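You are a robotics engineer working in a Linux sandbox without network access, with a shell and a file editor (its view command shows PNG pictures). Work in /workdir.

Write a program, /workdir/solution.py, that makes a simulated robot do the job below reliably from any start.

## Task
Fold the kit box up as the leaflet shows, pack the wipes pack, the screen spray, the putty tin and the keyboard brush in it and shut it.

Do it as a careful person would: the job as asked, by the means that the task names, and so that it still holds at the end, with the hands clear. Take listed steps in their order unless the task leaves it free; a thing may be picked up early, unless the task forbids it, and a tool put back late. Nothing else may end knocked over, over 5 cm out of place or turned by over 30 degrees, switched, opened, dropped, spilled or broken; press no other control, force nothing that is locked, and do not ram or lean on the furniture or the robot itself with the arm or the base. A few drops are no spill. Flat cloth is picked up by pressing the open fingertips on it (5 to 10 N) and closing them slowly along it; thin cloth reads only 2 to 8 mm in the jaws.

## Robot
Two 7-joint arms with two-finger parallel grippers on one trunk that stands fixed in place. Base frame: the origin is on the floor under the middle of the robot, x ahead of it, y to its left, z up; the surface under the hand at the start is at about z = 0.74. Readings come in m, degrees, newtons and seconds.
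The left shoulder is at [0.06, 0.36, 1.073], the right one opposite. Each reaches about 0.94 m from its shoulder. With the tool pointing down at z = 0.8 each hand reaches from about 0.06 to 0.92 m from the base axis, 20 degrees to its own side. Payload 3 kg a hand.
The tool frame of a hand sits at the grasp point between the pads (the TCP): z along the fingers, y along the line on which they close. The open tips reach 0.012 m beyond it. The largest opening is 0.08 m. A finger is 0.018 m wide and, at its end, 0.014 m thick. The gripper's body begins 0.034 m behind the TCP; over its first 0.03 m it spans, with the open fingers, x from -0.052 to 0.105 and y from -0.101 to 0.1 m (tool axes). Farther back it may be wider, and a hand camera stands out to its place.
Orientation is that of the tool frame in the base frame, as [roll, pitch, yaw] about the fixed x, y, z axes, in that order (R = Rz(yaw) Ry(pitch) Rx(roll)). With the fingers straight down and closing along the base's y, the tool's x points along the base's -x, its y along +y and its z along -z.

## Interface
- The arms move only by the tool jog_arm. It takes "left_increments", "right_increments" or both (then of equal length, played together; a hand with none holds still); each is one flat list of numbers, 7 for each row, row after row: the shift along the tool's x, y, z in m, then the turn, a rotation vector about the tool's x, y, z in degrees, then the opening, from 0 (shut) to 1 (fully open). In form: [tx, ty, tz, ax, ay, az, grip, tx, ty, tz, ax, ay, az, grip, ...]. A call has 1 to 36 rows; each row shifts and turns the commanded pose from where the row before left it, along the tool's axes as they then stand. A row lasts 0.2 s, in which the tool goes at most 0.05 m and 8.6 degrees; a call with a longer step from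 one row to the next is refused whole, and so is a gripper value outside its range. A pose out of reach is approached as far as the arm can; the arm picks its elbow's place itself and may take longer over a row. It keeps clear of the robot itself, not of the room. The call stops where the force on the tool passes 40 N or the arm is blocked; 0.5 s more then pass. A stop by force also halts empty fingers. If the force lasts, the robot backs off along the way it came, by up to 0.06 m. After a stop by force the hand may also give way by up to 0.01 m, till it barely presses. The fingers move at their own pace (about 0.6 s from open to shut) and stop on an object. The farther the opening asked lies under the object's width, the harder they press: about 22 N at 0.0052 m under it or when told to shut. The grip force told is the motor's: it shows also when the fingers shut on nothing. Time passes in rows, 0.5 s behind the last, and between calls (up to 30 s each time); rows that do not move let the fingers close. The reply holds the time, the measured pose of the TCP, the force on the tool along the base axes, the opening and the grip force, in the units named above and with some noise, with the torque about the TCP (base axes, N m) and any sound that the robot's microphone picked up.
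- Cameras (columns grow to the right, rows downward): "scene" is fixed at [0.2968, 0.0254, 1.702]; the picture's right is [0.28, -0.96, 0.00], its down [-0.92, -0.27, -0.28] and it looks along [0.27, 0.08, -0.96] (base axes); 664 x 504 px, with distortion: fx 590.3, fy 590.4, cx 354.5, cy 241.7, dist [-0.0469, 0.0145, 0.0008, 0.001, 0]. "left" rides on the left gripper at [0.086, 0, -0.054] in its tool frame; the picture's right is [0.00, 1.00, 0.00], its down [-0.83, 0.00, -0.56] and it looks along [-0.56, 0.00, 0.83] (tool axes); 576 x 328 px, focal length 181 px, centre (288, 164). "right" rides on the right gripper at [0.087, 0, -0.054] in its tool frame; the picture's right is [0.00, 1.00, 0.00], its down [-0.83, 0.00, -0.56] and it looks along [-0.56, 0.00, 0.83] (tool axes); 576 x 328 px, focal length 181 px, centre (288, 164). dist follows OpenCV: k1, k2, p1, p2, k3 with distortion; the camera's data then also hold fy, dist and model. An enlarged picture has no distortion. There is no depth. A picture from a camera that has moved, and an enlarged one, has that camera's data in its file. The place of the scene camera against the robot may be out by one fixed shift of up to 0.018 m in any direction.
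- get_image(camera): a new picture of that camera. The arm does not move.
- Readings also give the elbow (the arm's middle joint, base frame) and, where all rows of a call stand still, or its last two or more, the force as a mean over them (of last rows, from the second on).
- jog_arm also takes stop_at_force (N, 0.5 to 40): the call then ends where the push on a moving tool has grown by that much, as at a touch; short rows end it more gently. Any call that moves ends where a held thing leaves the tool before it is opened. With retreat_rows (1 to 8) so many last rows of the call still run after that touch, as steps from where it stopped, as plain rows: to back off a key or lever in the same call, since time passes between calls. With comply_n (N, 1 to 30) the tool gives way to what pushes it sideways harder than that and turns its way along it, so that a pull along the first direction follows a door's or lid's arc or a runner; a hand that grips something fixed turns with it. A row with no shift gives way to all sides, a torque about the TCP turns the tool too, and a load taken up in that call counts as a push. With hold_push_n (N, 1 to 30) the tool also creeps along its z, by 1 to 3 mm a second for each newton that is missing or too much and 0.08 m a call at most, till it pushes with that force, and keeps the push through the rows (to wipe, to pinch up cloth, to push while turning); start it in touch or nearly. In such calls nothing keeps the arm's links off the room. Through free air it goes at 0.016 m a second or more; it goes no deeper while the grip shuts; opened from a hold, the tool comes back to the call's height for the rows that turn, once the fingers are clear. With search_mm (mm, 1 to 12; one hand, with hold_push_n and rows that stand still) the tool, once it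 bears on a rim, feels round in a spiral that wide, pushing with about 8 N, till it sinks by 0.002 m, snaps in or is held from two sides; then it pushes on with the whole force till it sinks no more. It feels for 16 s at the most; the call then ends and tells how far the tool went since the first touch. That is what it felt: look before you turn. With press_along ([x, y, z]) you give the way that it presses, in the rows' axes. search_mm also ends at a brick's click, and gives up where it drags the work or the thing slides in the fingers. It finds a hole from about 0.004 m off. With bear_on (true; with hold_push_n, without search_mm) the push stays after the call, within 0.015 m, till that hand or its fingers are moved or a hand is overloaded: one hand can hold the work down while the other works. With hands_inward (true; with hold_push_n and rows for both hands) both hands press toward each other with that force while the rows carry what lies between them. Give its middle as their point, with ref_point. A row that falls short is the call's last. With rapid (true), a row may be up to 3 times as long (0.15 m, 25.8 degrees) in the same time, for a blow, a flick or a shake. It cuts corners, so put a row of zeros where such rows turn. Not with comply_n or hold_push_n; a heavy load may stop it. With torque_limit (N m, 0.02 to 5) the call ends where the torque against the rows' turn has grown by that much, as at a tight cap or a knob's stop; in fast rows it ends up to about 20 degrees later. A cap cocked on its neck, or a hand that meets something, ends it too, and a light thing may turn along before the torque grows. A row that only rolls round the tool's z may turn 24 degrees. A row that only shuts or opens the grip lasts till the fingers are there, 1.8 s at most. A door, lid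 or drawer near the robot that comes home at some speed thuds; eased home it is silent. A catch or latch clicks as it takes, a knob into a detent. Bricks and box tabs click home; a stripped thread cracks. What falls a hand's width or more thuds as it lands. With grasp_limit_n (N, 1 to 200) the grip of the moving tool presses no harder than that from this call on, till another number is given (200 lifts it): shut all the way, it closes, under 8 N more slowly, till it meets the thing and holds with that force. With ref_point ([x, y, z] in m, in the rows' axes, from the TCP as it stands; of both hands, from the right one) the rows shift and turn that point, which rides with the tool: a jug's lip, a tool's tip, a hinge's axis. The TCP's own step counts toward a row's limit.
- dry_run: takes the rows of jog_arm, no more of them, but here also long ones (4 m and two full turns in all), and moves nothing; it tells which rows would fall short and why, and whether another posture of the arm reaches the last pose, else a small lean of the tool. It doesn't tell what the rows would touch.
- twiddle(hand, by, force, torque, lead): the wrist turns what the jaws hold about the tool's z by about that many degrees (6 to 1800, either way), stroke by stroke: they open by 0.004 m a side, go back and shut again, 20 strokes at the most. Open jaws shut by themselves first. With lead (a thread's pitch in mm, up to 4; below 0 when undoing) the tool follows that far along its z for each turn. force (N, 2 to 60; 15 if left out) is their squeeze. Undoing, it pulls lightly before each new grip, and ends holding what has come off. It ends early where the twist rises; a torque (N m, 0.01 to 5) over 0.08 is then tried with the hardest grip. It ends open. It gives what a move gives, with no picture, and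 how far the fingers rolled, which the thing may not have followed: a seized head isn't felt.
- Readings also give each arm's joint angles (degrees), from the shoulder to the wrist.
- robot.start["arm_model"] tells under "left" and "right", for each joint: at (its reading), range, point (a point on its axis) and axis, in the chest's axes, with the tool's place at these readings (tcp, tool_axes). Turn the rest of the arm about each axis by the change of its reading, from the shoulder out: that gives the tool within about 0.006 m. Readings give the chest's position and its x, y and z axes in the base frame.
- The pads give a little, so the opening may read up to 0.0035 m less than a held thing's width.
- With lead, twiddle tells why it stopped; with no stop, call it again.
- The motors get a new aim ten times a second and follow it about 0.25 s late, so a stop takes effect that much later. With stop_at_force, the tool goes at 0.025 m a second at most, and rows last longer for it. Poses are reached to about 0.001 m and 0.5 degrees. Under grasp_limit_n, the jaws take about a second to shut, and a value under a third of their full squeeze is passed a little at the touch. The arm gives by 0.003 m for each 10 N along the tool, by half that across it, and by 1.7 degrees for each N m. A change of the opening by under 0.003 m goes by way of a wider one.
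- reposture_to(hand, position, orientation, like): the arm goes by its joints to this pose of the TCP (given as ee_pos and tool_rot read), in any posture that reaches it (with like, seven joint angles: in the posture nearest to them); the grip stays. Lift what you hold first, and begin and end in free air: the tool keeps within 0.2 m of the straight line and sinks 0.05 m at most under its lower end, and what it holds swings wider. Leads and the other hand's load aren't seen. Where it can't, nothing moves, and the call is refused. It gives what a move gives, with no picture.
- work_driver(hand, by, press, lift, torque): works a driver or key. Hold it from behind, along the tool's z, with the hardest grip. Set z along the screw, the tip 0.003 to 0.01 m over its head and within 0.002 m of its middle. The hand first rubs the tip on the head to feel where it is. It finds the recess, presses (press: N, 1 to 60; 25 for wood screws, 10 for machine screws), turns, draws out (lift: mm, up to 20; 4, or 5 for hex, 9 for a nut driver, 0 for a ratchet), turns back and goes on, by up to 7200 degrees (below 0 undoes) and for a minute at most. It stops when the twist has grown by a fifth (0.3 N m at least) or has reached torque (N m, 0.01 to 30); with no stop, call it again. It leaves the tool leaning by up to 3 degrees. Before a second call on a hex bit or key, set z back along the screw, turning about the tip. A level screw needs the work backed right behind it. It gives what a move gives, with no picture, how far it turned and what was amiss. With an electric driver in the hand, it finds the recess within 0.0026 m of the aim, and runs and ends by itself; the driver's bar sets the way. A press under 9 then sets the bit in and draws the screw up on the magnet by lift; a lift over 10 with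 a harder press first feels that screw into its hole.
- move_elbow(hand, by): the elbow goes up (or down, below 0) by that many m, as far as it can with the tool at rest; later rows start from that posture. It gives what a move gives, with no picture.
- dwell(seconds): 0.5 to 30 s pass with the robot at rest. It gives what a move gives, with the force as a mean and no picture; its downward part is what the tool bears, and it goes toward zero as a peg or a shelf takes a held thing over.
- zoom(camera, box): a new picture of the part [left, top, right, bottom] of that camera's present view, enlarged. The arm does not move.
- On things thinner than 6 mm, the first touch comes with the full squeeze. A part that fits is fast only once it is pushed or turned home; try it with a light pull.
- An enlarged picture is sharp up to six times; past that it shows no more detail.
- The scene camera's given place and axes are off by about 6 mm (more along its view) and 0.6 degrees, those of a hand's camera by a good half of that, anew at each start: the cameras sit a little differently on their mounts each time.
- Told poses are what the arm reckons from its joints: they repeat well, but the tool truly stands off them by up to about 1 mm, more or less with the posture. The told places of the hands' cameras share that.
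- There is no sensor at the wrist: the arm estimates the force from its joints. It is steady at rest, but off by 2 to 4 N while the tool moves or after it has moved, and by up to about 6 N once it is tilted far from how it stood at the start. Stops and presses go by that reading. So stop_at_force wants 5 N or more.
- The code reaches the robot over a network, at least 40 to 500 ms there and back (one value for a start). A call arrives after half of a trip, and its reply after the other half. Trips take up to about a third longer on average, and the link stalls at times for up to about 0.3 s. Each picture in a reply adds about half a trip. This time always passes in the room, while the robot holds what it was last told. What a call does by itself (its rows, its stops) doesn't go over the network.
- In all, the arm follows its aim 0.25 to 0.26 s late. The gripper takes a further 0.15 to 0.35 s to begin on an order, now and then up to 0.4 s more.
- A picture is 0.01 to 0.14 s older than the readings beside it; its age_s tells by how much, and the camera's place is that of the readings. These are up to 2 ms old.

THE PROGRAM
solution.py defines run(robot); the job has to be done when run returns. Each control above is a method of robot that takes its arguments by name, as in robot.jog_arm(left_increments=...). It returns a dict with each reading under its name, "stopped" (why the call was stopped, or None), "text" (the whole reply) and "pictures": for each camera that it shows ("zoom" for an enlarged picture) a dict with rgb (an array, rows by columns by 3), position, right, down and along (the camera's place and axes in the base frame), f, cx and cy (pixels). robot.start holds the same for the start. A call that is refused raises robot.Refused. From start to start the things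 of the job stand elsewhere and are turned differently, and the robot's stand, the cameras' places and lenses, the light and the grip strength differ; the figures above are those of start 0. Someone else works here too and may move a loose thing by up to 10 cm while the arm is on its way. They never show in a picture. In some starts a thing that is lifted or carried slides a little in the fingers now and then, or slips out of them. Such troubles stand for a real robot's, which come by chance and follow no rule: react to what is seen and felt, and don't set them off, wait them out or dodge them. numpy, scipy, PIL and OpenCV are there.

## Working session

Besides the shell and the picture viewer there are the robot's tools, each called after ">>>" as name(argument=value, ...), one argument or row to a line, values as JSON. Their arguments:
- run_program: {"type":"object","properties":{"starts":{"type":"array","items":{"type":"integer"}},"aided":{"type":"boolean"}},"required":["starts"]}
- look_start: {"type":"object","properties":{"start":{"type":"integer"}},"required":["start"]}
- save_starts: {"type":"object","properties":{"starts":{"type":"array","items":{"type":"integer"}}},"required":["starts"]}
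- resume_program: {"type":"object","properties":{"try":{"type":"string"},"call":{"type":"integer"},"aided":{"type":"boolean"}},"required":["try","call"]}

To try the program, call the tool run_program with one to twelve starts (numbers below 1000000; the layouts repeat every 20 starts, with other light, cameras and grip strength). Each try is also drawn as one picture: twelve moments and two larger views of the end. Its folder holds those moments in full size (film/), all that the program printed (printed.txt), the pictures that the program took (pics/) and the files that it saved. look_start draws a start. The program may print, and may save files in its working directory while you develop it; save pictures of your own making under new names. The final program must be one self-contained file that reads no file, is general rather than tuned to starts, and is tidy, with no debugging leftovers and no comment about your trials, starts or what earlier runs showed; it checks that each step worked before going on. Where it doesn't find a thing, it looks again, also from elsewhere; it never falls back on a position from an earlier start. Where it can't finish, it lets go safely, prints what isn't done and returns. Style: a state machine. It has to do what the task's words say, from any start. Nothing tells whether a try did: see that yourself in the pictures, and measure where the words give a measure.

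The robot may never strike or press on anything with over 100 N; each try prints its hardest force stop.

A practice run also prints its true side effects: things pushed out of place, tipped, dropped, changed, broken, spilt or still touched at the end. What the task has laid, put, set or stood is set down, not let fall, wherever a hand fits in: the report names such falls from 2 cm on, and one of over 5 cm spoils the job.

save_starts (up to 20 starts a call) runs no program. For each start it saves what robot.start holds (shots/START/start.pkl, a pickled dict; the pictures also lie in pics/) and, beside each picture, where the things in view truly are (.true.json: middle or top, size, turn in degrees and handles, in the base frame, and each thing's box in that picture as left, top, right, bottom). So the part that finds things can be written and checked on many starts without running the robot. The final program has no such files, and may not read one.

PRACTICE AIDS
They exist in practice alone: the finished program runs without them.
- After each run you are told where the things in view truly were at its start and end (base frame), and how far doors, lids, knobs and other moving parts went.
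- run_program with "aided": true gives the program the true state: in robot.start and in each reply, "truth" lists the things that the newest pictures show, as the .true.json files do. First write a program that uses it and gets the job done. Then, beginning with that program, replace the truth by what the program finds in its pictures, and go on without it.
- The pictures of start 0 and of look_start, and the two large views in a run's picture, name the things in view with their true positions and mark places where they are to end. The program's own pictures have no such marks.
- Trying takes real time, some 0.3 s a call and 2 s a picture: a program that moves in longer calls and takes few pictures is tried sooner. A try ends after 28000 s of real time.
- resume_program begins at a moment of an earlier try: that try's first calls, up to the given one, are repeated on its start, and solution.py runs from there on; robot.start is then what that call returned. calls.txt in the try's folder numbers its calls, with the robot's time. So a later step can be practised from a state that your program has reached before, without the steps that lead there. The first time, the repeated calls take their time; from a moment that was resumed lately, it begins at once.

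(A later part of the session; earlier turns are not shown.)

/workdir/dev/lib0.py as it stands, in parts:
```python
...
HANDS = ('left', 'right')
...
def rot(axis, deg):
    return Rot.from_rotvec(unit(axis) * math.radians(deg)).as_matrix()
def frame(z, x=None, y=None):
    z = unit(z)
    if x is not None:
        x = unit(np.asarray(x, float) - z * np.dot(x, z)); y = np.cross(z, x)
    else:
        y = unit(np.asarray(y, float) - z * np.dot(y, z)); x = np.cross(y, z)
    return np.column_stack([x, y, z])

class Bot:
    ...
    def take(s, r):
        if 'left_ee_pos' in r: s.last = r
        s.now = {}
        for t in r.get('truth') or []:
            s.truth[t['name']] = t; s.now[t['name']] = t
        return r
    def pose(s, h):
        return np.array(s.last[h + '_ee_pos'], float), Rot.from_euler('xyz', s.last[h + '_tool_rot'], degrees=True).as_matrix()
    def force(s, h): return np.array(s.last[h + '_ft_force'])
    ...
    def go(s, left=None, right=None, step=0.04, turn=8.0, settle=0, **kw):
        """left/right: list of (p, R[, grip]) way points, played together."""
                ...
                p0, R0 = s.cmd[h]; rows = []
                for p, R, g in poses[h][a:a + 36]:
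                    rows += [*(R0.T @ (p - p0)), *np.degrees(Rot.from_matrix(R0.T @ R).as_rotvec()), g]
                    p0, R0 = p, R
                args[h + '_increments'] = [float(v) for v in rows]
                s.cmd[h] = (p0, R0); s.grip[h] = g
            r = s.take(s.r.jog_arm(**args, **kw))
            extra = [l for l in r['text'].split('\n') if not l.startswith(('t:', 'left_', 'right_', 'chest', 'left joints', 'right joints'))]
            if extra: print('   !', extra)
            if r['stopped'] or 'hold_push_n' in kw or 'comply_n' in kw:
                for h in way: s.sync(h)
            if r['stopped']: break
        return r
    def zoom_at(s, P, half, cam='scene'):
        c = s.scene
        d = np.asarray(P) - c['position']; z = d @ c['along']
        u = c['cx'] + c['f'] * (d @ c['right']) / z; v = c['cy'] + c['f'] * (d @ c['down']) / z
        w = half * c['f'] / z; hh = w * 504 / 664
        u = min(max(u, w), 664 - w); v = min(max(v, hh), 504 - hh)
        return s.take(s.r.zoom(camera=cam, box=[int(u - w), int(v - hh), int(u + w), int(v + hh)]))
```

>>> run_program(
  starts=[1],
)

```text
start 1: the program ran to its end; ended at 20 s after 13 calls; force stops 0; side effects: none; picture: runs/003_start1/film.png
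truly, at the start (base frame, m): kit box middle [0.563, 0.041, 0.741], turned -6.0 degrees; wipes pack middle [0.794, 0.116, 0.75], turned 81.0 degrees; kit box inside top [0.563, 0.043, 0.743], turned -6.0 degrees; screen spray middle [0.781, 0.29, 0.75], turned 24.0 degrees; putty tin middle [0.743, -0.104, 0.75], turned -140.0 degrees; keyboard brush middle [0.803, -0.006, 0.749], turned -148.0 degrees; kit box inner wall middle [0.546, -0.122, 0.741], turned to 0.0 degrees (shut 90.0, open 0.0); kit box wall top middle [0.549, -0.095, 0.741], turned to -0.0 degrees (shut 90.0, open 0.0); kit box front wall middle [0.552, -0.067, 0.741], turned to -0.0 degrees (shut 90.0, open 0.0); kit box left front ear middle [0.449, -0.057, 0.741], turned to -0.0 degrees (shut 90.0, open 0.0); kit box lid middle [0.586, 0.252, 0.741], turned to 0.0 degrees (shut 90.0, open 0.0); kit box lid flap middle [0.596, 0.351, 0.741], turned to 0.0 degrees (shut 90.0, open 0.0); kit box right front ear middle [0.655, -0.079, 0.741], turned to -0.0 degrees (shut 90.0, open 0.0); kit box right lid wing middle [0.679, 0.246, 0.741], turned to 0.0 degrees (shut 90.0, open 0.0); kit box left lid wing middle [0.493, 0.265, 0.741], turned to 0.0 degrees (shut 90.0, open 0.0); kit box back wall middle [0.575, 0.149, 0.741], turned to -0.0 degrees (shut 90.0, open 0.0)
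truly, at the end (base frame, m): kit box middle [0.563, 0.041, 0.741], turned -6.0 degrees; wipes pack middle [0.794, 0.116, 0.75], turned 81.0 degrees; kit box inside top [0.563, 0.043, 0.743], turned -6.0 degrees; screen spray middle [0.781, 0.29, 0.75], turned 24.0 degrees; putty tin middle [0.743, -0.104, 0.75], turned -140.0 degrees; keyboard brush middle [0.803, -0.006, 0.749], turned -148.0 degrees; kit box left side middle [0.46, 0.052, 0.741], turned to -0.0 degrees (shut 90.0, open 0.0); kit box left front ear middle [0.449, -0.057, 0.741], turned to -0.0 degrees (shut 90.0, open 0.0); kit box front wall middle [0.552, -0.067, 0.741], turned to -0.0 degrees (shut 90.0, open 0.0); kit box wall top middle [0.549, -0.095, 0.741], turned to -0.0 degrees (shut 90.0, open 0.0); kit box inner wall middle [0.546, -0.122, 0.741], turned to 0.0 degrees (shut 90.0, open 0.0); kit box left back ear middle [0.472, 0.16, 0.741], turned to 0.0 degrees (shut 90.0, open 0.0); kit box back wall middle [0.575, 0.149, 0.741], turned to -0.0 degrees (shut 90.0, open 0.0); kit box right side middle [0.666, 0.03, 0.741], turned to -0.0 degrees (shut 90.0, open 0.0); kit box right front ear middle [0.655, -0.079, 0.741], turned to -0.0 degrees (shut 90.0, open 0.0); kit box lid flap middle [0.596, 0.351, 0.741], turned to 0.0 degrees (shut 90.0, open 0.0)
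truly, parts that move: kit box inner wall turns from 90 (shut) to 0 (open) degrees: 0 at the start, 0 to 0 on the way, 0 at the end; kit box wall top turns from 90 (shut) to 0 (open) degrees: -0 at the start, -0 to -0 on the way, -0 at the end; kit box front wall turns from 90 (shut) to 0 (open) degrees: -0 at the start, -0 to -0 on the way, -0 at the end; kit box left front ear turns from 90 (shut) to 0 (open) degrees: -0 at the start, -0 to -0 on the way, -0 at the end; kit box lid turns from 90 (shut) to 0 (open) degrees: 0 at the start, 0 to 0 on the way, 0 at the end; kit box lid flap turns from 90 (shut) to 0 (open) degrees: 0 at the start, 0 to 0 on the way, 0 at the end; kit box right front ear turns from 90 (shut) to 0 (open) degrees: -0 at the start, -0 to -0 on the way, -0 at the end; kit box right lid wing turns from 90 (shut) to 0 (open) degrees: 0 at the start, 0 to 0 on the way, 0 at the end
t: 6.1
left_ee_pos: [0.5908, 0.494, 1.0394]
left_tool_rot: [180.0, 0.0, -179.9]
left_ft_force: [-0.3, -0.9, 0.9]
left_mean force: [-0.16, -0.8, 0.75]
left_wrist_torque: [0.13, 0.05, -0.05]
left_width: 0.08
left_grasp_force: 0.1
left_joint angles: [-5.9, 1.8, -8.3, 121.2, 0.3, 57.0, -14.3]
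left_elbow: [0.15, 0.381, 1.386]
right_ee_pos: [0.5012, -0.0005, 1.0006]
right_tool_rot: [89.9, -0.1, 179.8]
right_ft_force: [0.1, 1.8, -2.3]
right_mean force: [0.04, 2.13, -2.2]
right_wrist_torque: [0.52, -0.22, 0.48]
right_width: 0.08
right_grasp_force: 0.0
right_joint angles: [14.5, 13.7, 6.7, 134.9, 107.6, 77.9, -60.5]
right_elbow: [0.2071, -0.3119, 1.361]
right joints allow a turn about the tool's z of: [180.0, -140.0]
chest position: [0.0, -0.0001, 1.073]
chest axes: [[1.0, 0.0, 0.0], [0.0, 1.0, 0.0], [0.0, 0.0, 1.0]]
t: 14.3
left_ee_pos: [0.5909, 0.4939, 1.0394]
left_tool_rot: [180.0, 0.0, -179.9]
left_ft_force: [-0.4, -0.9, 0.4]
left_mean force: [-0.48, -1.15, 0.37]
left_wrist_torque: [0.09, -0.01, -0.08]
left_width: 0.08
left_grasp_force: 0.1
left_joint angles: [-5.9, 1.9, -8.3, 121.1, 0.3, 57.0, -14.3]
left_elbow: [0.15, 0.381, 1.386]
right_ee_pos: [0.5009, -0.0007, 1.0003]
right_tool_rot: [158.4, -89.9, 111.5]
right_ft_force: [-1.4, 1.1, -1.4]
right_mean force: [-1.34, 1.11, -1.62]
right_wrist_torque: [0.51, -0.1, 0.25]
right_width: 0.0798
right_grasp_force: 0.0
right_joint angles: [11.5, 13.7, 9.8, 134.9, 107.0, 77.1, 29.2]
right_elbow: [0.208, -0.3159, 1.3611]
right joints allow a turn about the tool's z of: [90.0, -230.0]
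chest position: [0.0, -0.0001, 1.073]
chest axes: [[1.0, 0.0, 0.0], [0.0, 1.0, 0.0], [0.0, 0.0, 1.0]]
```

```bash
cd /workdir; ls runs/003_start1/pics; cat > tmp/mont.py <<'EOF'
import sys
from PIL import Image, ImageDraw
def mont(files, out, cols=3, scale=1.0):
    ims=[Image.open(f).convert('RGB') for f in files]
    w=int(max(i.width for i in ims)*scale); h=int(max(i.height for i in ims)*scale)
    rows=(len(ims)+cols-1)//cols
    W=Image.new('RGB',(cols*(w+2),rows*(h+2)))
    for k,(im,f) in enumerate(zip(ims,files)):
        im=im.resize((int(im.width*scale),int(im.height*scale)),Image.LANCZOS)
        ImageDraw.Draw(im).text((3,3),f.split('/')[-1][:-4],fill=(0,255,255))
        W.paste(im,((k%cols)*(w+2),(k//cols)*(h+2)))
    W.save(out)
if __name__=='__main__':
    mont(sys.argv[4:], sys.argv[1], int(sys.argv[2]), float(sys.argv[3]))
EOF
python3 tmp/mont.py tmp/a.png 3 1 $(ls runs/003_start1/pics/*.png | grep -v 000_)
```

```text
000_left.json
000_left.png
000_right.json
000_right.png
000_scene.json
000_scene.png
004_zoom.json
004_zoom.png
005_zoom.json
005_zoom.png
007_zoom.json
007_zoom.png
010_zoom.json
010_zoom.png
011_zoom.json
011_zoom.png
013_zoom.json
013_zoom.png
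014_right.json
014_right.png
015_zoom.json
015_zoom.png
```

View /workdir/tmp/a.png

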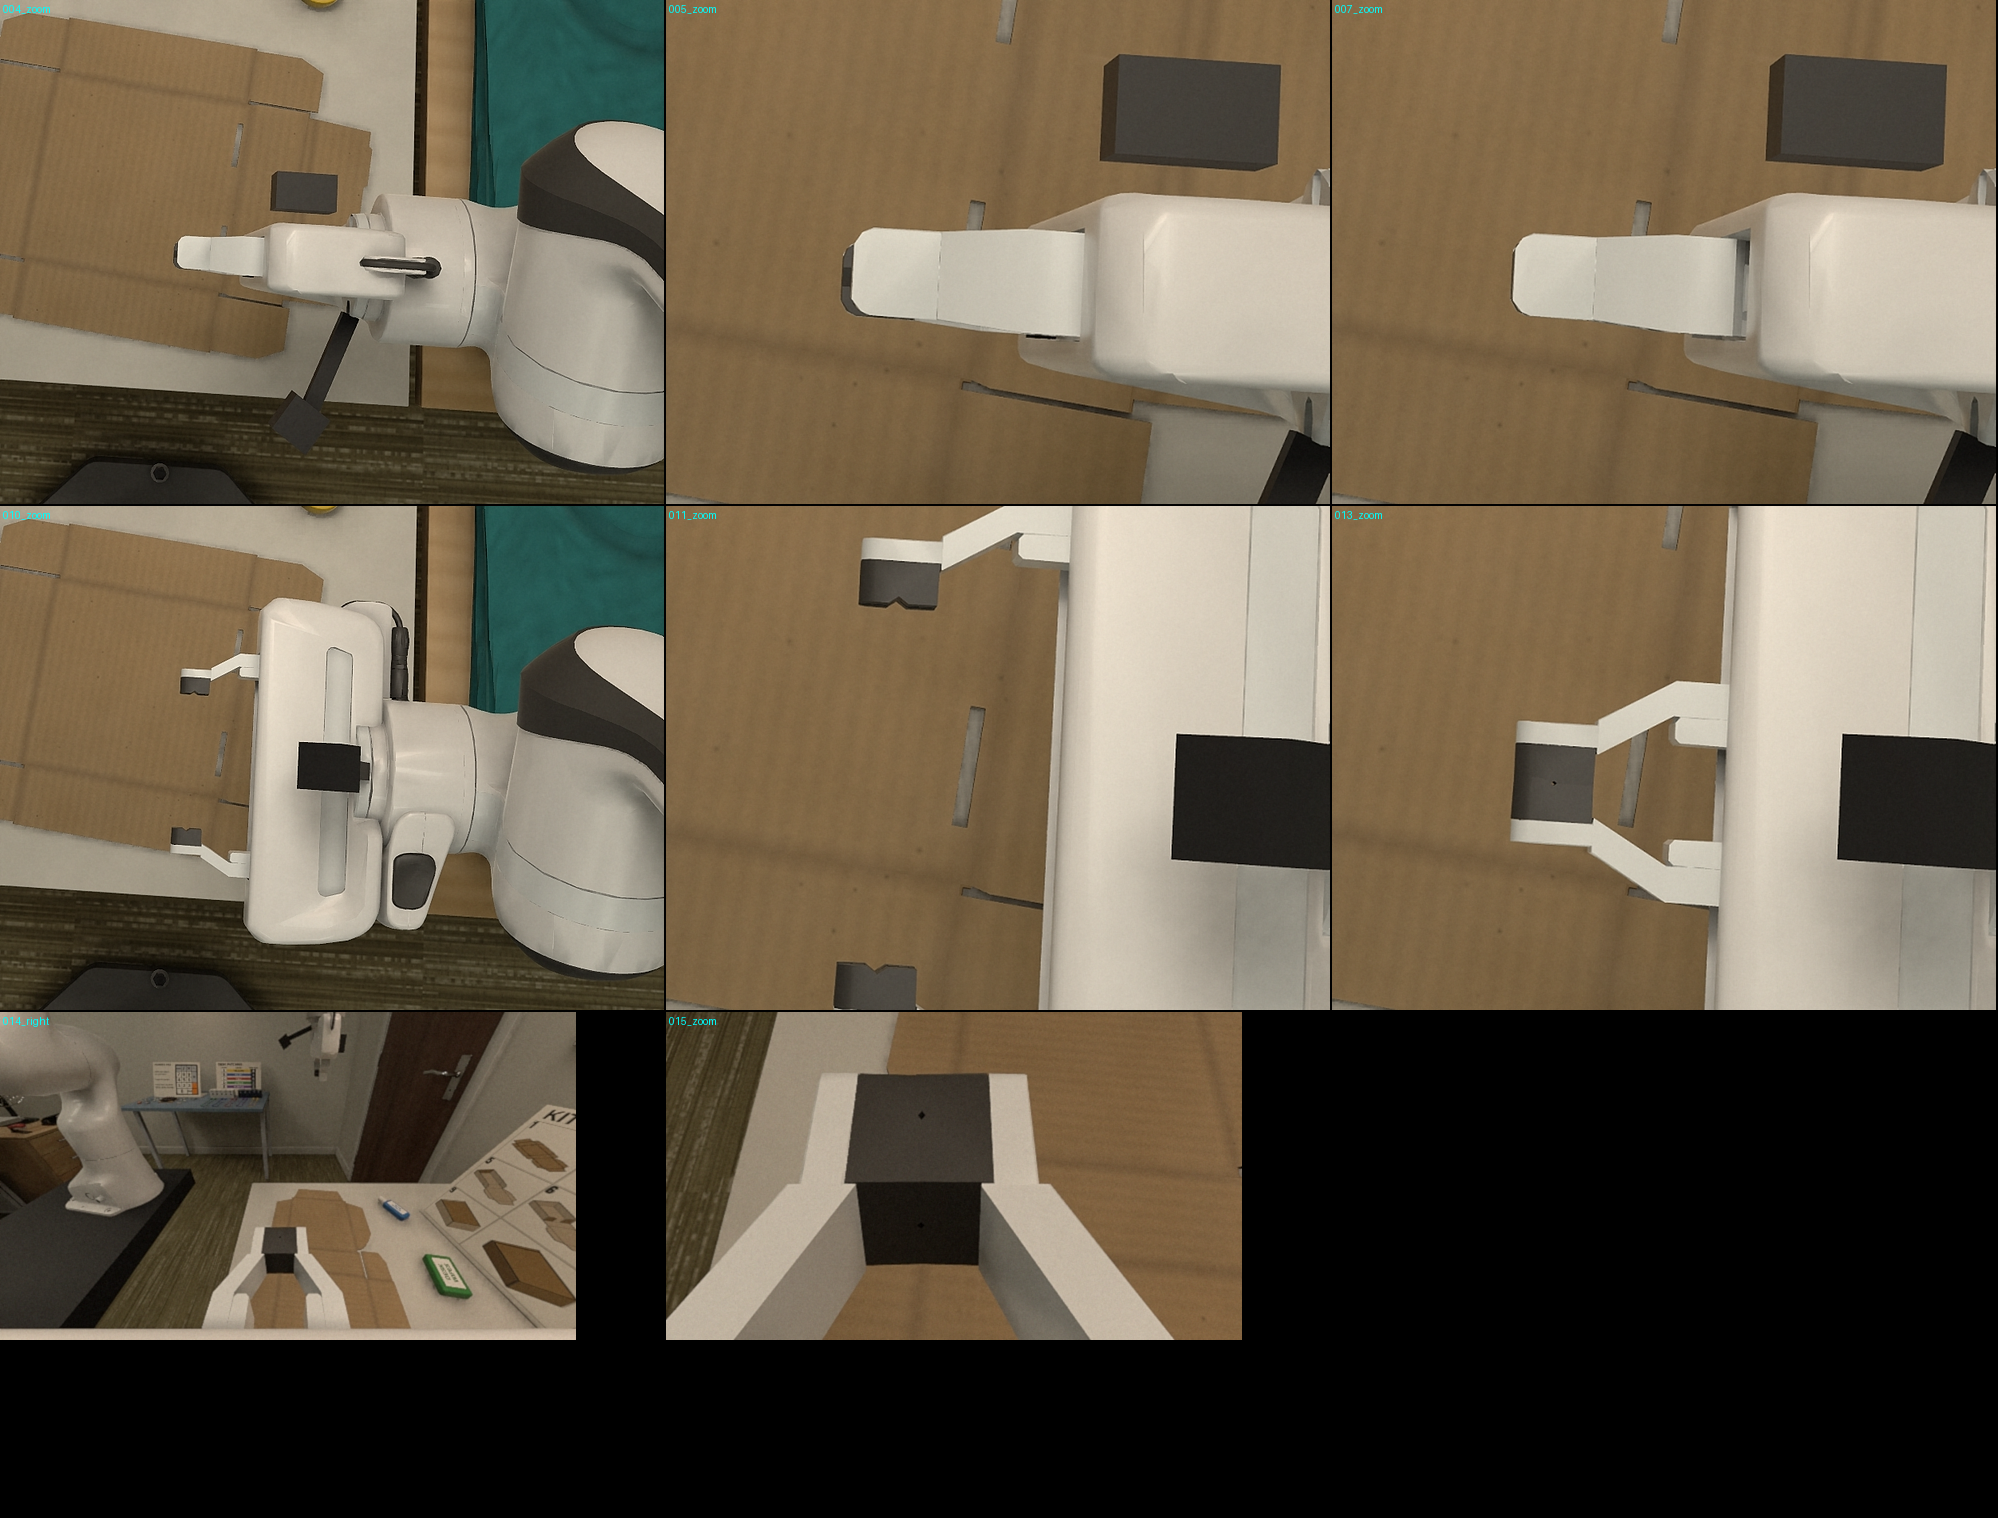

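```bash
cd /workdir; cat >> dev/lib0.py <<'EOF'
    def box(s):
        t = s.truth['kit box']; c = np.array(t['centre'])
        yaw = t['yaw']
        for n in ('kit box lid', 'kit box back wall'):
            pass
        s.Rb = rot([0, 0, 1], yaw); s.ob = np.array([c[0], c[1], 0.74])
    def P(s, x, y, z): return s.ob + s.Rb @ np.array([x, y, z]) / 1000
    def B(s, p): return s.Rb.T @ (np.asarray(p) - s.ob) * 1000
    def F(s, z, x=None, y=None): return s.Rb @ frame(z, x, y)
    def log(s, tag=''):
        out = f"{tag} t={s.last['t']:.0f}"
        for h in HANDS:
            out += f" | {h[0].upper()} {s.B(s.pose(h)[0])} F{s.Rb.T @ s.force(h)} w{s.last[h + '_width'] * 1000:.0f}"
        short = lambda n: ''.join(w[0] for w in n.split()[2:]) if n not in ('kit box lid flap',) else 'flap'
        out += ' | ' + ' '.join(f"{short(n)}={t['now']:.0f}" for n, t in sorted(s.now.items()) if 'now' in t and abs(t['now']) > 0.4)
        if 'kit box' in s.now:
            t = s.now['kit box']; out += f" box{s.B(t['centre'])} yaw{t['yaw']:.0f} tilt{t['tilt']}"
        print(out)
EOF
cat > dev/e2.py <<'EOF'
def run(robot):
    b = Bot(robot); b.scene = robot.start['pictures']['scene']; b.box()
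    RL = b.F([0, -math.sin(0.4), -math.cos(0.4)], x=[0, 1, 0])
    RR = b.F([0, 0, -1], x=[1, 0, 0]) if False else b.F([0, 0, -1], x=[-1, 0, 0])
    b.go(left=[(b.P(0, 120, 200), RL, 0), (b.P(0, 75, 40), RL, 0)], right=[(b.P(150, -70, 200), RR, 0), (b.P(150, -70, 40), RR, 0)], settle=2); b.log('ready')
    b.zoom_at(b.P(100, -20, 0), 0.08); b.log()
    b.go(left=(b.P(0, 75, 5), RL), step=0.005, stop_at_force=6); b.log('L touch')
    b.go(left=[(None, None)] * 6, hold_push_n=12, bear_on=True); b.log('L bear')
    b.go(right=(b.P(150, -70, 5), RR), step=0.005, stop_at_force=6); b.log('R touch')
    z = b.B(b.pose('right')[0])[2] + 0.6
    b.go(right=(b.P(150, -70, z), RR), settle=2); b.log('R up')
    for x in (140, 138, 137, 136, 135):
        b.go(right=(b.P(x, -70, z), RR), settle=2); b.log(f'R in {x}')
    b.zoom_at(b.P(100, -20, 0), 0.08)
    r = 135 - 8.5 - 78.8
    for a in (5, 10, 20, 30, 45):
        b.go(right=(b.P(78.8 + 8.5 + r * math.cos(math.radians(a)), -70, z + r * math.sin(math.radians(a))), RR), step=0.003, settle=2); b.log(f'arc {a}')
    b.zoom_at(b.P(100, -20, 0), 0.08)
    b.take(robot.get_image(camera='right'))
    b.zoom_at(b.P(100, -20, 0), 0.08)
    b.go(right=(b.P(160, -70, 60), RR), settle=2); b.log('away')
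    b.take(robot.dwell(seconds=5)); b.log('dwell')
EOF
cat dev/lib0.py dev/e2.py > solution.py
```

```text
(no output)
```

>>> run_program(
  starts=[1],
  aided=true,
)

```text
start 1: the program ran to its end; ended at 40 s after 22 calls; force stops 0; side effects: kit box is still touched; picture: runs/004_start1/film.png
truly, at the start (base frame, m): kit box middle [0.563, 0.041, 0.741], turned -6.0 degrees; wipes pack middle [0.794, 0.116, 0.75], turned 81.0 degrees; kit box inside top [0.563, 0.043, 0.743], turned -6.0 degrees; screen spray middle [0.781, 0.29, 0.75], turned 24.0 degrees; putty tin middle [0.743, -0.104, 0.75], turned -140.0 degrees; keyboard brush middle [0.803, -0.006, 0.749], turned -148.0 degrees; kit box inner wall middle [0.546, -0.122, 0.741], turned to 0.0 degrees (shut 90.0, open 0.0); kit box wall top middle [0.549, -0.095, 0.741], turned to -0.0 degrees (shut 90.0, open 0.0); kit box front wall middle [0.552, -0.067, 0.741], turned to -0.0 degrees (shut 90.0, open 0.0); kit box left front ear middle [0.449, -0.057, 0.741], turned to -0.0 degrees (shut 90.0, open 0.0); kit box lid middle [0.586, 0.252, 0.741], turned to 0.0 degrees (shut 90.0, open 0.0); kit box lid flap middle [0.596, 0.351, 0.741], turned to 0.0 degrees (shut 90.0, open 0.0); kit box right front ear middle [0.655, -0.079, 0.741], turned to -0.0 degrees (shut 90.0, open 0.0); kit box right lid wing middle [0.679, 0.246, 0.741], turned to 0.0 degrees (shut 90.0, open 0.0); kit box left lid wing middle [0.493, 0.265, 0.741], turned to 0.0 degrees (shut 90.0, open 0.0); kit box back wall middle [0.575, 0.149, 0.741], turned to -0.0 degrees (shut 90.0, open 0.0)
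truly, at the end (base frame, m): kit box middle [0.563, 0.04, 0.741], turned -7.0 degrees; wipes pack middle [0.794, 0.116, 0.75], turned 81.0 degrees; kit box inside top [0.563, 0.041, 0.743], turned -7.0 degrees; screen spray middle [0.781, 0.29, 0.75], turned 24.0 degrees; putty tin middle [0.743, -0.104, 0.75], turned -140.0 degrees; keyboard brush middle [0.803, -0.006, 0.749], turned -148.0 degrees; kit box back wall middle [0.576, 0.148, 0.742], turned to 0.1 degrees (shut 90.0, open 0.0); kit box right front ear middle [0.653, -0.082, 0.742], turned to -0.0 degrees (shut 90.0, open 0.0); kit box right side middle [0.666, 0.027, 0.742], turned to 1.2 degrees (shut 90.0, open 0.0); kit box left back ear middle [0.473, 0.159, 0.742], turned to 0.6 degrees (shut 90.0, open 0.0); kit box right back ear middle [0.679, 0.135, 0.742], turned to 0.5 degrees (shut 90.0, open 0.0); kit box left side middle [0.46, 0.052, 0.742], turned to 0.1 degrees (shut 90.0, open 0.0); kit box lid middle [0.588, 0.25, 0.742], turned to -0.1 degrees (shut 90.0, open 0.0); kit box left lid wing middle [0.496, 0.265, 0.742], turned to 0.0 degrees (shut 90.0, open 0.0); kit box right lid wing middle [0.681, 0.243, 0.742], turned to -0.0 degrees (shut 90.0, open 0.0); kit box front wall middle [0.55, -0.068, 0.742], turned to 0.1 degrees (shut 90.0, open 0.0)
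truly, parts that move: kit box inner wall turns from 90 (shut) to 0 (open) degrees: 0 at the start, 0 to 0 on the way, -0 at the end; kit box wall top turns from 90 (shut) to 0 (open) degrees: -0 at the start, -0 to -0 on the way, -0 at the end; kit box front wall turns from 90 (shut) to 0 (open) degrees: -0 at the start, -0 to 0.1 on the way, 0.1 at the end; kit box left front ear turns from 90 (shut) to 0 (open) degrees: -0 at the start, -0 to -0 on the way, -0 at the end; kit box lid turns from 90 (shut) to 0 (open) degrees: 0 at the start, -0.1 to 0 on the way, -0.1 at the end; kit box lid flap turns from 90 (shut) to 0 (open) degrees: 0 at the start, 0 to 0 on the way, 0 at the end; kit box right front ear turns from 90 (shut) to 0 (open) degrees: -0 at the start, -0 to -0 on the way, -0 at the end; kit box right lid wing turns from 90 (shut) to 0 (open) degrees: 0 at the start, 0 to 0 on the way, -0 at the end
ged by as much as was asked; the commanded pose now lies on the row's line, as far along as the tool got"]
L touch t=7 | L [ 0.4 74.9 17.6] F[1.6 1.1 1.5] w0 | R [150.3 -70.1  39.8] F[0.3 0.1 1.1] w0 |  box[1.  0.1 1. ] yaw-6 tilt0
L bear t=10 | L [ 0.8 73.6 17.5] F[-1.2  2.7 11.3] w0 | R [150.1 -70.1  39.9] F[0.1 0.3 1. ] w0 |  box[1.  0.1 1. ] yaw-6 tilt0
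   ! ["stopped in row 7 (right hand): the force on the tool changed by as much as was asked; the commanded pose now lies on the row's line, as far along as the tool got"]
R touch t=12 | L [ 0.9 73.6 17.4] F[-1.4  2.7 11.5] w0 | R [149.6 -70.7  12. ] F[-1.6 -0.2  1.5] w0 |  box[1.  0.1 1. ] yaw-6 tilt0
R up t=13 | L [ 0.9 73.5 17.4] F[-1.5  2.5 11.7] w0 | R [150.2 -69.7  12.3] F[-1.5  0.5  1.1] w0 |  box[1.  0.1 1. ] yaw-6 tilt0
R in 140 t=15 | L [ 1.  73.5 17.4] F[-1.8  2.4 11.6] w0 | R [140.7 -69.7  12.8] F[0.2 0.  1.1] w0 |  box[1.  0.1 1. ] yaw-6 tilt0
R in 138 t=16 | L [ 1.  73.4 17.4] F[-1.4  2.6 11.7] w0 | R [138.3 -69.5  12.9] F[0.6 0.4 0.7] w0 |  box[ 1.1 -0.9  1. ] yaw-6 tilt0
R in 137 t=18 | L [ 1.  73.4 17.4] F[-1.4  2.9 11.7] w0 | R [137.7 -69.8  13.1] F[ 2.3 -0.1  0.6] w0 |  box[ 1.1 -0.9  1. ] yaw-6 tilt0
R in 136 t=19 | L [ 1.  73.1 17.4] F[-2.4  3.4 11.3] w0 | R [137.1 -70.2  13.2] F[ 3.4 -0.6  0.4] w0 |  box[ 1.1 -0.9  1. ] yaw-6 tilt0
R in 135 t=21 | L [ 1.2 73.2 17.2] F[-2.6  2.9 11.4] w0 | R [136.8 -69.4  12.9] F[ 3.5 -0.2  0.3] w0 |  box[ 1.1 -0.9  1. ] yaw-6 tilt0
arc 5 t=23 | L [ 1.1 72.7 17.2] F[-2.6  1.9 11.6] w0 | R [135.5 -69.3  17.3] F[-0.   1.  -0.1] w0 | lbe=1 rbe=0 rs=1 box[ 0.1 -1.   1. ] yaw-7 tilt0
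arc 10 t=24 | L [ 1.1 72.7 17.2] F[-2.5  1.8 11.5] w0 | R [135.  -69.9  21.2] F[0.8 0.5 0.3] w0 | lbe=1 rbe=0 rs=1 box[ 0.1 -1.   1. ] yaw-7 tilt0
arc 20 t=26 | L [ 1.2 72.7 17.2] F[-2.2  1.9 11.6] w0 | R [132.8 -70.   29.5] F[ 0.7 -0.7  0.8] w0 | lbe=1 rbe=0 rs=1 box[ 0.1 -1.   1. ] yaw-7 tilt0
arc 30 t=28 | L [ 1.2 72.7 17.2] F[-1.2  1.1 11.1] w0 | R [128.8 -69.9  36.7] F[ 1.5 -0.8  0.5] w0 | lbe=1 rbe=0 rs=1 box[ 0.1 -1.   1. ] yaw-7 tilt0
arc 45 t=30 | L [ 1.2 72.7 17.2] F[-2.5  0.7 13.4] w0 | R [121.5 -70.   46.5] F[ 0.  -0.2  1.1] w0 | lbe=1 rbe=0 rs=1 box[ 0.1 -1.   1. ] yaw-7 tilt0
away t=34 | L [ 1.1 72.6 17.4] F[-1.5  0.2 12.2] w0 | R [160.  -69.5  60. ] F[0.6 0.1 0.8] w0 | lbe=1 rbe=0 rs=1 box[ 0.1 -1.   1. ] yaw-7 tilt0
dwell t=40 | L [ 1.1 72.6 17.4] F[-1.6  0.2 12.2] w0 | R [160.  -69.4  60.2] F[0.8 0.3 1.1] w0 | lbe=1 rbe=0 rs=1 box[ 0.1 -1.   1. ] yaw-7 tilt0
```

```bash
cd /workdir; sed -i "s/            if extra: print('   !', extra)/            extra = [l[:160] for l in extra if 'changed by as much as was asked' not in l]\n            if extra: print('   !', extra)/" dev/lib0.py
cat > dev/e2.py <<'EOF'
def run(robot):
    b = Bot(robot); b.scene = robot.start['pictures']['scene']; b.box()
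    RL = b.F([0, -math.sin(0.5), -math.cos(0.5)], x=[0, 1, 0])
    RR = b.F([0, 0, -1], x=[1, 0, 0])
    RR = b.F([0, 0, -1], x=[-1, 0, 0])
    Y = -65
    b.go(left=[(b.P(0, 120, 200), RL, 1), (b.P(0, 70, 30), RL, 1)], right=[(b.P(150, Y, 200), RR, 0), (b.P(150, Y, 30), RR, 0)], settle=2)
    b.zoom_at(b.P(100, -20, 0), 0.08); b.log('ready')
    b.go(left=(b.P(0, 70, 5), RL), step=0.005, stop_at_force=6)
    b.go(left=[(None, None)] * 8, hold_push_n=25, bear_on=True)
    b.go(right=(b.P(150, Y, 5), RR), step=0.005, stop_at_force=6)
    z = b.B(b.pose('right')[0])[2] + 0.3
    b.go(right=(b.P(140, Y, z), RR), settle=2); b.log('R up')
    b.go(right=[(None, None)] * 8, hold_push_n=6, press_along=[1, 0, 0]); b.log('press')
    for k in range(8):
        p = b.cmd['right'][0]
        b.go(right=(p + [0, 0, 0.003], RR), step=0.001, hold_push_n=6, press_along=[1, 0, 0]); b.log('lift')
        if b.now['kit box right side']['now'] > 25 or (k > 2 and b.now['kit box right side']['now'] < 5): break
    b.zoom_at(b.P(100, -20, 0), 0.08)
    b.take(robot.get_image(camera='right'))
    b.zoom_at(b.P(100, -20, 0), 0.08)
    b.go(right=(b.P(160, Y, 60), RR), settle=2); b.log('away')
    b.take(robot.dwell(seconds=5)); b.log('dwell')
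EOF
cat dev/lib0.py dev/e2.py > solution.py
```

```text
(no output)
```

>>> run_program(
  starts=[1],
  aided=true,
)

```text
start 1: the program ran to its end; ended at 30 s after 16 calls; force stops 0; side effects: kit box is still touched; picture: runs/005_start1/film.png
truly, at the start (base frame, m): kit box middle [0.563, 0.041, 0.741], turned -6.0 degrees; wipes pack middle [0.794, 0.116, 0.75], turned 81.0 degrees; kit box inside top [0.563, 0.043, 0.743], turned -6.0 degrees; screen spray middle [0.781, 0.29, 0.75], turned 24.0 degrees; putty tin middle [0.743, -0.104, 0.75], turned -140.0 degrees; keyboard brush middle [0.803, -0.006, 0.749], turned -148.0 degrees; kit box inner wall middle [0.546, -0.122, 0.741], turned to 0.0 degrees (shut 90.0, open 0.0); kit box wall top middle [0.549, -0.095, 0.741], turned to -0.0 degrees (shut 90.0, open 0.0); kit box front wall middle [0.552, -0.067, 0.741], turned to -0.0 degrees (shut 90.0, open 0.0); kit box left front ear middle [0.449, -0.057, 0.741], turned to -0.0 degrees (shut 90.0, open 0.0); kit box lid middle [0.586, 0.252, 0.741], turned to 0.0 degrees (shut 90.0, open 0.0); kit box lid flap middle [0.596, 0.351, 0.741], turned to 0.0 degrees (shut 90.0, open 0.0); kit box right front ear middle [0.655, -0.079, 0.741], turned to -0.0 degrees (shut 90.0, open 0.0); kit box right lid wing middle [0.679, 0.246, 0.741], turned to 0.0 degrees (shut 90.0, open 0.0); kit box left lid wing middle [0.493, 0.265, 0.741], turned to 0.0 degrees (shut 90.0, open 0.0); kit box back wall middle [0.575, 0.149, 0.741], turned to -0.0 degrees (shut 90.0, open 0.0)
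truly, at the end (base frame, m): kit box middle [0.564, 0.037, 0.741], turned -7.0 degrees; wipes pack middle [0.794, 0.116, 0.75], turned 81.0 degrees; kit box inside top [0.565, 0.039, 0.743], turned -7.0 degrees; screen spray middle [0.781, 0.29, 0.75], turned 24.0 degrees; putty tin middle [0.743, -0.104, 0.75], turned -140.0 degrees; keyboard brush middle [0.803, -0.006, 0.749], turned -148.0 degrees; kit box back wall middle [0.577, 0.145, 0.742], turned to 0.3 degrees (shut 90.0, open 0.0); kit box right front ear middle [0.655, -0.084, 0.742], turned to -0.0 degrees (shut 90.0, open 0.0); kit box right side middle [0.667, 0.025, 0.742], turned to 0.7 degrees (shut 90.0, open 0.0); kit box right back ear middle [0.679, 0.133, 0.742], turned to 0.1 degrees (shut 90.0, open 0.0); kit box left back ear middle [0.474, 0.157, 0.742], turned to 0.1 degrees (shut 90.0, open 0.0); kit box left side middle [0.461, 0.049, 0.742], turned to 0.1 degrees (shut 90.0, open 0.0); kit box lid middle [0.588, 0.248, 0.742], turned to -0.3 degrees (shut 90.0, open 0.0); kit box right lid wing middle [0.682, 0.241, 0.742], turned to -0.0 degrees (shut 90.0, open 0.0); kit box left lid wing middle [0.496, 0.262, 0.742], turned to -0.0 degrees (shut 90.0, open 0.0); kit box front wall middle [0.552, -0.071, 0.742], turned to 0.1 degrees (shut 90.0, open 0.0)
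truly, parts that move: kit box inner wall turns from 90 (shut) to 0 (open) degrees: 0 at the start, 0 to 0 on the way, -0 at the end; kit box wall top turns from 90 (shut) to 0 (open) degrees: -0 at the start, -0 to -0 on the way, -0 at the end; kit box front wall turns from 90 (shut) to 0 (open) degrees: -0 at the start, -0 to 0.2 on the way, 0.1 at the end; kit box left front ear turns from 90 (shut) to 0 (open) degrees: -0 at the start, -0 to -0 on the way, -0 at the end; kit box lid turns from 90 (shut) to 0 (open) degrees: 0 at the start, -0.3 to 0 on the way, -0.3 at the end; kit box lid flap turns from 90 (shut) to 0 (open) degrees: 0 at the start, 0 to 0 on the way, 0 at the end; kit box right front ear turns from 90 (shut) to 0 (open) degrees: -0 at the start, -0 to -0 on the way, -0 at the end; kit box right lid wing turns from 90 (shut) to 0 (open) degrees: 0 at the start, 0 to 0 on the way, -0 at the end
ready t=5 | L [ 0.1 70.  30.1] F[ 1.6 -1.1  0.4] w80 | R [150.1 -64.8  29.5] F[ 0.4 -0.4  0.9] w0 |  box[0. 0. 1.] yaw-6 tilt0
R up t=13 | L [ 2.4 67.  17.5] F[-2.   5.5 24.9] w80 | R [140.1 -64.7  12.5] F[0.3 0.4 0.6] w0 |  box[ 2.2 -1.8  1. ] yaw-6 tilt0
press t=15 | L [ 2.5 66.8 17.3] F[-2.2  5.3 25.2] w80 | R [138.  -66.2  12.9] F[ 6.1 -1.4  1.2] w0 | rs=0 box[ 2.3 -2.8  1. ] yaw-6 tilt0
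lift t=17 | L [ 2.4 66.6 17.3] F[-1.7  5.3 25.2] w80 | R [137.5 -66.7  15. ] F[ 4.5 -1.1  0.2] w0 | rs=3 box[ 1.3 -2.9  1. ] yaw-6 tilt0
lift t=18 | L [ 2.4 66.5 17.3] F[-1.3  5.2 25.1] w80 | R [137.1 -66.2  18.2] F[ 4.6 -0.3 -1.9] w0 | rs=5 box[ 1.3 -2.9  1. ] yaw-7 tilt0
lift t=20 | L [ 2.2 66.1 17.5] F[-3.   5.1 25.2] w80 | R [134.7 -65.   21.3] F[ 0.6 -0.5 -0.5] w0 | rs=1 box[ 1.3 -2.9  1. ] yaw-7 tilt0
lift t=21 | L [ 2.3 66.  17.5] F[-3.1  4.8 25. ] w80 | R [129.1 -65.1  24.2] F[ 0.2 -0.1  0. ] w0 | rs=1 box[ 1.4 -3.9  1. ] yaw-7 tilt0
away t=24 | L [ 2.3 65.9 17.5] F[-3.   4.3 25.1] w80 | R [159.1 -65.5  60.4] F[ 1.2 -0.6  0.5] w0 | rs=1 box[ 1.4 -3.9  1. ] yaw-7 tilt0
dwell t=30 | L [ 2.4 65.8 17.5] F[-2.7  4.1 25. ] w80 | R [159.2 -65.4  60.5] F[ 1.4 -0.8  0.5] w0 | rs=1 box[ 1.4 -3.9  1. ] yaw-7 tilt0
```

```bash
cd /workdir; cat > dev/e2.py <<'EOF'
def run(robot):
    b = Bot(robot); b.scene = robot.start['pictures']['scene']; b.box()
    RL = b.F([0, -math.sin(0.5), -math.cos(0.5)], x=[0, 1, 0])
    RR = b.F([0, 0, -1], x=[-1, 0, 0])
    Y = -60
    b.go(left=[(b.P(0, 120, 200), RL, 1), (b.P(0, 70, 30), RL, 1)], right=[(b.P(150, Y, 200), RR, 0), (b.P(150, Y, 30), RR, 0)], settle=2)
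    b.zoom_at(b.P(100, -20, 0), 0.08); b.log('ready')
    b.go(left=(b.P(0, 70, 5), RL), step=0.005, stop_at_force=6)
    b.go(left=[(None, None)] * 8, hold_push_n=28, bear_on=True, press_along=list(RL.T @ [0, 0, -1]))
    b.go(right=(b.P(150, Y, 5), RR), step=0.005, stop_at_force=6)
    z = b.B(b.pose('right')[0])[2] + 0.3
    b.go(right=(b.P(140, Y, z), RR), settle=2); b.log('R up')
    F = 12
    b.go(right=[(None, None)] * 8, hold_push_n=F, press_along=[1, 0, 0]); b.log('press')
    for k in range(14):
        p = b.cmd['right'][0]
        a = b.now['kit box right side']['now']
        b.go(right=(p + [0, 0, 0.002], RR), step=0.001, hold_push_n=F if a < 12 else 7, press_along=[1, 0, 0]); b.log('lift')
        if b.now['kit box right side']['now'] > 25 or (k > 2 and b.now['kit box right side']['now'] < 3): break
    b.zoom_at(b.P(100, -20, 0), 0.08)
    b.take(robot.get_image(camera='right'))
    b.zoom_at(b.P(100, -20, 0), 0.08)
    b.go(right=(b.P(160, Y, 60), RR), settle=2); b.log('away')
    b.take(robot.dwell(seconds=5)); b.log('dwell')
EOF
cat dev/lib0.py dev/e2.py > solution.py
```

```text
(no output)
```

>>> run_program(
  starts=[1],
  aided=true,
)

```text
start 1: the program ran to its end; ended at 30 s after 16 calls; force stops 1, the hardest at 40 N; side effects: kit box is still touched; picture: runs/006_start1/film.png
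truly, at the start (base frame, m): kit box middle [0.563, 0.041, 0.741], turned -6.0 degrees; wipes pack middle [0.794, 0.116, 0.75], turned 81.0 degrees; kit box inside top [0.563, 0.043, 0.743], turned -6.0 degrees; screen spray middle [0.781, 0.29, 0.75], turned 24.0 degrees; putty tin middle [0.743, -0.104, 0.75], turned -140.0 degrees; keyboard brush middle [0.803, -0.006, 0.749], turned -148.0 degrees; kit box inner wall middle [0.546, -0.122, 0.741], turned to 0.0 degrees (shut 90.0, open 0.0); kit box wall top middle [0.549, -0.095, 0.741], turned to -0.0 degrees (shut 90.0, open 0.0); kit box front wall middle [0.552, -0.067, 0.741], turned to -0.0 degrees (shut 90.0, open 0.0); kit box left front ear middle [0.449, -0.057, 0.741], turned to -0.0 degrees (shut 90.0, open 0.0); kit box lid middle [0.586, 0.252, 0.741], turned to 0.0 degrees (shut 90.0, open 0.0); kit box lid flap middle [0.596, 0.351, 0.741], turned to 0.0 degrees (shut 90.0, open 0.0); kit box right front ear middle [0.655, -0.079, 0.741], turned to -0.0 degrees (shut 90.0, open 0.0); kit box right lid wing middle [0.679, 0.246, 0.741], turned to 0.0 degrees (shut 90.0, open 0.0); kit box left lid wing middle [0.493, 0.265, 0.741], turned to 0.0 degrees (shut 90.0, open 0.0); kit box back wall middle [0.575, 0.149, 0.741], turned to -0.0 degrees (shut 90.0, open 0.0)
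truly, at the end (base frame, m): kit box middle [0.545, 0.055, 0.741], turned -15.0 degrees; wipes pack middle [0.794, 0.116, 0.75], turned 81.0 degrees; kit box inside top [0.546, 0.057, 0.743], turned -15.0 degrees; screen spray middle [0.781, 0.29, 0.75], turned 24.0 degrees; putty tin middle [0.743, -0.104, 0.75], turned -140.0 degrees; keyboard brush middle [0.803, -0.006, 0.749], turned -148.0 degrees; kit box back wall middle [0.574, 0.16, 0.741], turned to 0.0 degrees (shut 90.0, open 0.0); kit box right back ear middle [0.673, 0.133, 0.742], turned to 0.1 degrees (shut 90.0, open 0.0); kit box right side middle [0.646, 0.028, 0.742], turned to 1.1 degrees (shut 90.0, open 0.0); kit box right front ear middle [0.617, -0.078, 0.742], turned to 0.0 degrees (shut 90.0, open 0.0); kit box left back ear middle [0.473, 0.186, 0.742], turned to 0.1 degrees (shut 90.0, open 0.0); kit box left side middle [0.445, 0.082, 0.742], turned to 0.1 degrees (shut 90.0, open 0.0); kit box lid middle [0.6, 0.26, 0.742], turned to -0.0 degrees (shut 90.0, open 0.0); kit box front wall middle [0.517, -0.05, 0.742], turned to 0.0 degrees (shut 90.0, open 0.0); kit box right lid wing middle [0.691, 0.239, 0.742], turned to 0.0 degrees (shut 90.0, open 0.0); kit box left lid wing middle [0.511, 0.287, 0.742], turned to 0.0 degrees (shut 90.0, open 0.0)
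truly, parts that move: kit box inner wall turns from 90 (shut) to 0 (open) degrees: 0 at the start, 0 to 0 on the way, 0 at the end; kit box wall top turns from 90 (shut) to 0 (open) degrees: -0 at the start, -0 to -0 on the way, 0 at the end; kit box front wall turns from 90 (shut) to 0 (open) degrees: -0 at the start, -0 to 0.1 on the way, 0 at the end; kit box left front ear turns from 90 (shut) to 0 (open) degrees: -0 at the start, -0 to -0 on the way, -0 at the end; kit box lid turns from 90 (shut) to 0 (open) degrees: 0 at the start, -0.1 to 0 on the way, -0 at the end; kit box lid flap turns from 90 (shut) to 0 (open) degrees: 0 at the start, 0 to 0 on the way, 0 at the end; kit box right front ear turns from 90 (shut) to 0 (open) degrees: -0 at the start, -0 to -0 on the way, 0 at the end; kit box right lid wing turns from 90 (shut) to 0 (open) degrees: 0 at the start, 0 to 0 on the way, 0 at the end
ready t=5 | L [ 0.4 69.9 30.1] F[ 1.6 -1.1  0.2] w80 | R [149.6 -60.   29.9] F[ 0.3 -0.2  0.7] w0 |  box[0. 0. 1.] yaw-6 tilt0
   ! ['stops so far: 1, the hardest at 40 N', 'stopped in row 5 (right hand): the force on the tool passed its limit at 40 N (the readings are from after the stop); the commanded pose is now the measured one']
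   ! ['stops so far: 1, the hardest at 40 N']
R up t=13 | L [ 1.7 69.3 17.9] F[ 0.5 -0.1  3.3] w80 | R [139.3 -58.9  12.3] F[0.2 0.  0.8] w0 |  box[2.  0.2 1. ] yaw-6 tilt0
   ! ['stops so far: 1, the hardest at 40 N']
press t=15 | L [ 1.2 70.  17.8] F[-1.5  1.   3.7] w80 | R [121.4 -60.3  12.2] F[ 3.5 -1.3  1.3] w0 |  box[-10.8   6.9   1. ] yaw-11 tilt0
   ! ['stops so far: 1, the hardest at 40 N']
lift t=16 | L [ 1.1 69.9 17.8] F[-0.7  1.3  3.3] w80 | R [117.7 -59.9  12.9] F[ 2.8 -1.6  0. ] w0 | rs=1 box[-13.    8.7   1. ] yaw-12 tilt0
   ! ['stops so far: 1, the hardest at 40 N']
lift t=18 | L [ 1.  69.8 17.8] F[-0.9  1.7  2.8] w80 | R [113.4 -59.2  15.8] F[ 2.3 -0.9 -1.3] w0 | rs=2 box[-16.3  11.4   1. ] yaw-14 tilt0
   ! ['stops so far: 1, the hardest at 40 N']
lift t=19 | L [ 1.2 69.7 17.8] F[-1.7  1.2  1.9] w80 | R [108.8 -58.7  18.3] F[ 0.9 -1.2  0.1] w0 | rs=1 box[-19.4  12.    1. ] yaw-15 tilt0
   ! ['stops so far: 1, the hardest at 40 N']
lift t=20 | L [ 1.2 69.6 17.8] F[-2.2  0.8  2.5] w80 | R [100.8 -59.8  20.3] F[ 0.4  0.  -0.5] w0 | rs=1 box[-19.4  12.    1. ] yaw-15 tilt0
   ! ['stops so far: 1, the hardest at 40 N']
away t=24 | L [ 1.3 69.6 17.8] F[-1.8 -0.1  2.2] w80 | R [158.8 -59.3  59.8] F[0.5 0.4 0.7] w0 | rs=1 box[-19.4  12.    1. ] yaw-15 tilt0
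dwell t=30 | L [ 1.3 69.5 17.8] F[-1.7  0.   2.3] w80 | R [158.8 -59.3  59.8] F[1.  0.  0.7] w0 | rs=1 box[-19.4  12.    1. ] yaw-15 tilt0
```

```bash
cd /workdir; sed -i "s/if 'changed by as much as was asked' not in l\]/if 'changed by as much as was asked' not in l and not l.startswith('stops so far')]/" dev/lib0.py
python3 - <<'EOF'
s=open('dev/e2.py').read()
s=s.replace("b.P(0, 70, 30)","b.P(0, 70, 21)").replace("b.P(150, Y, 30)","b.P(145, Y, 15)").replace("step=0.005, stop_at_force=6","step=0.001, stop_at_force=5").replace("b.P(150, Y, 5)","b.P(145, Y, 5)")
open('dev/e2.py','w').write(s)
EOF
cat dev/lib0.py dev/e2.py > solution.py
```

```text
(no output)
```

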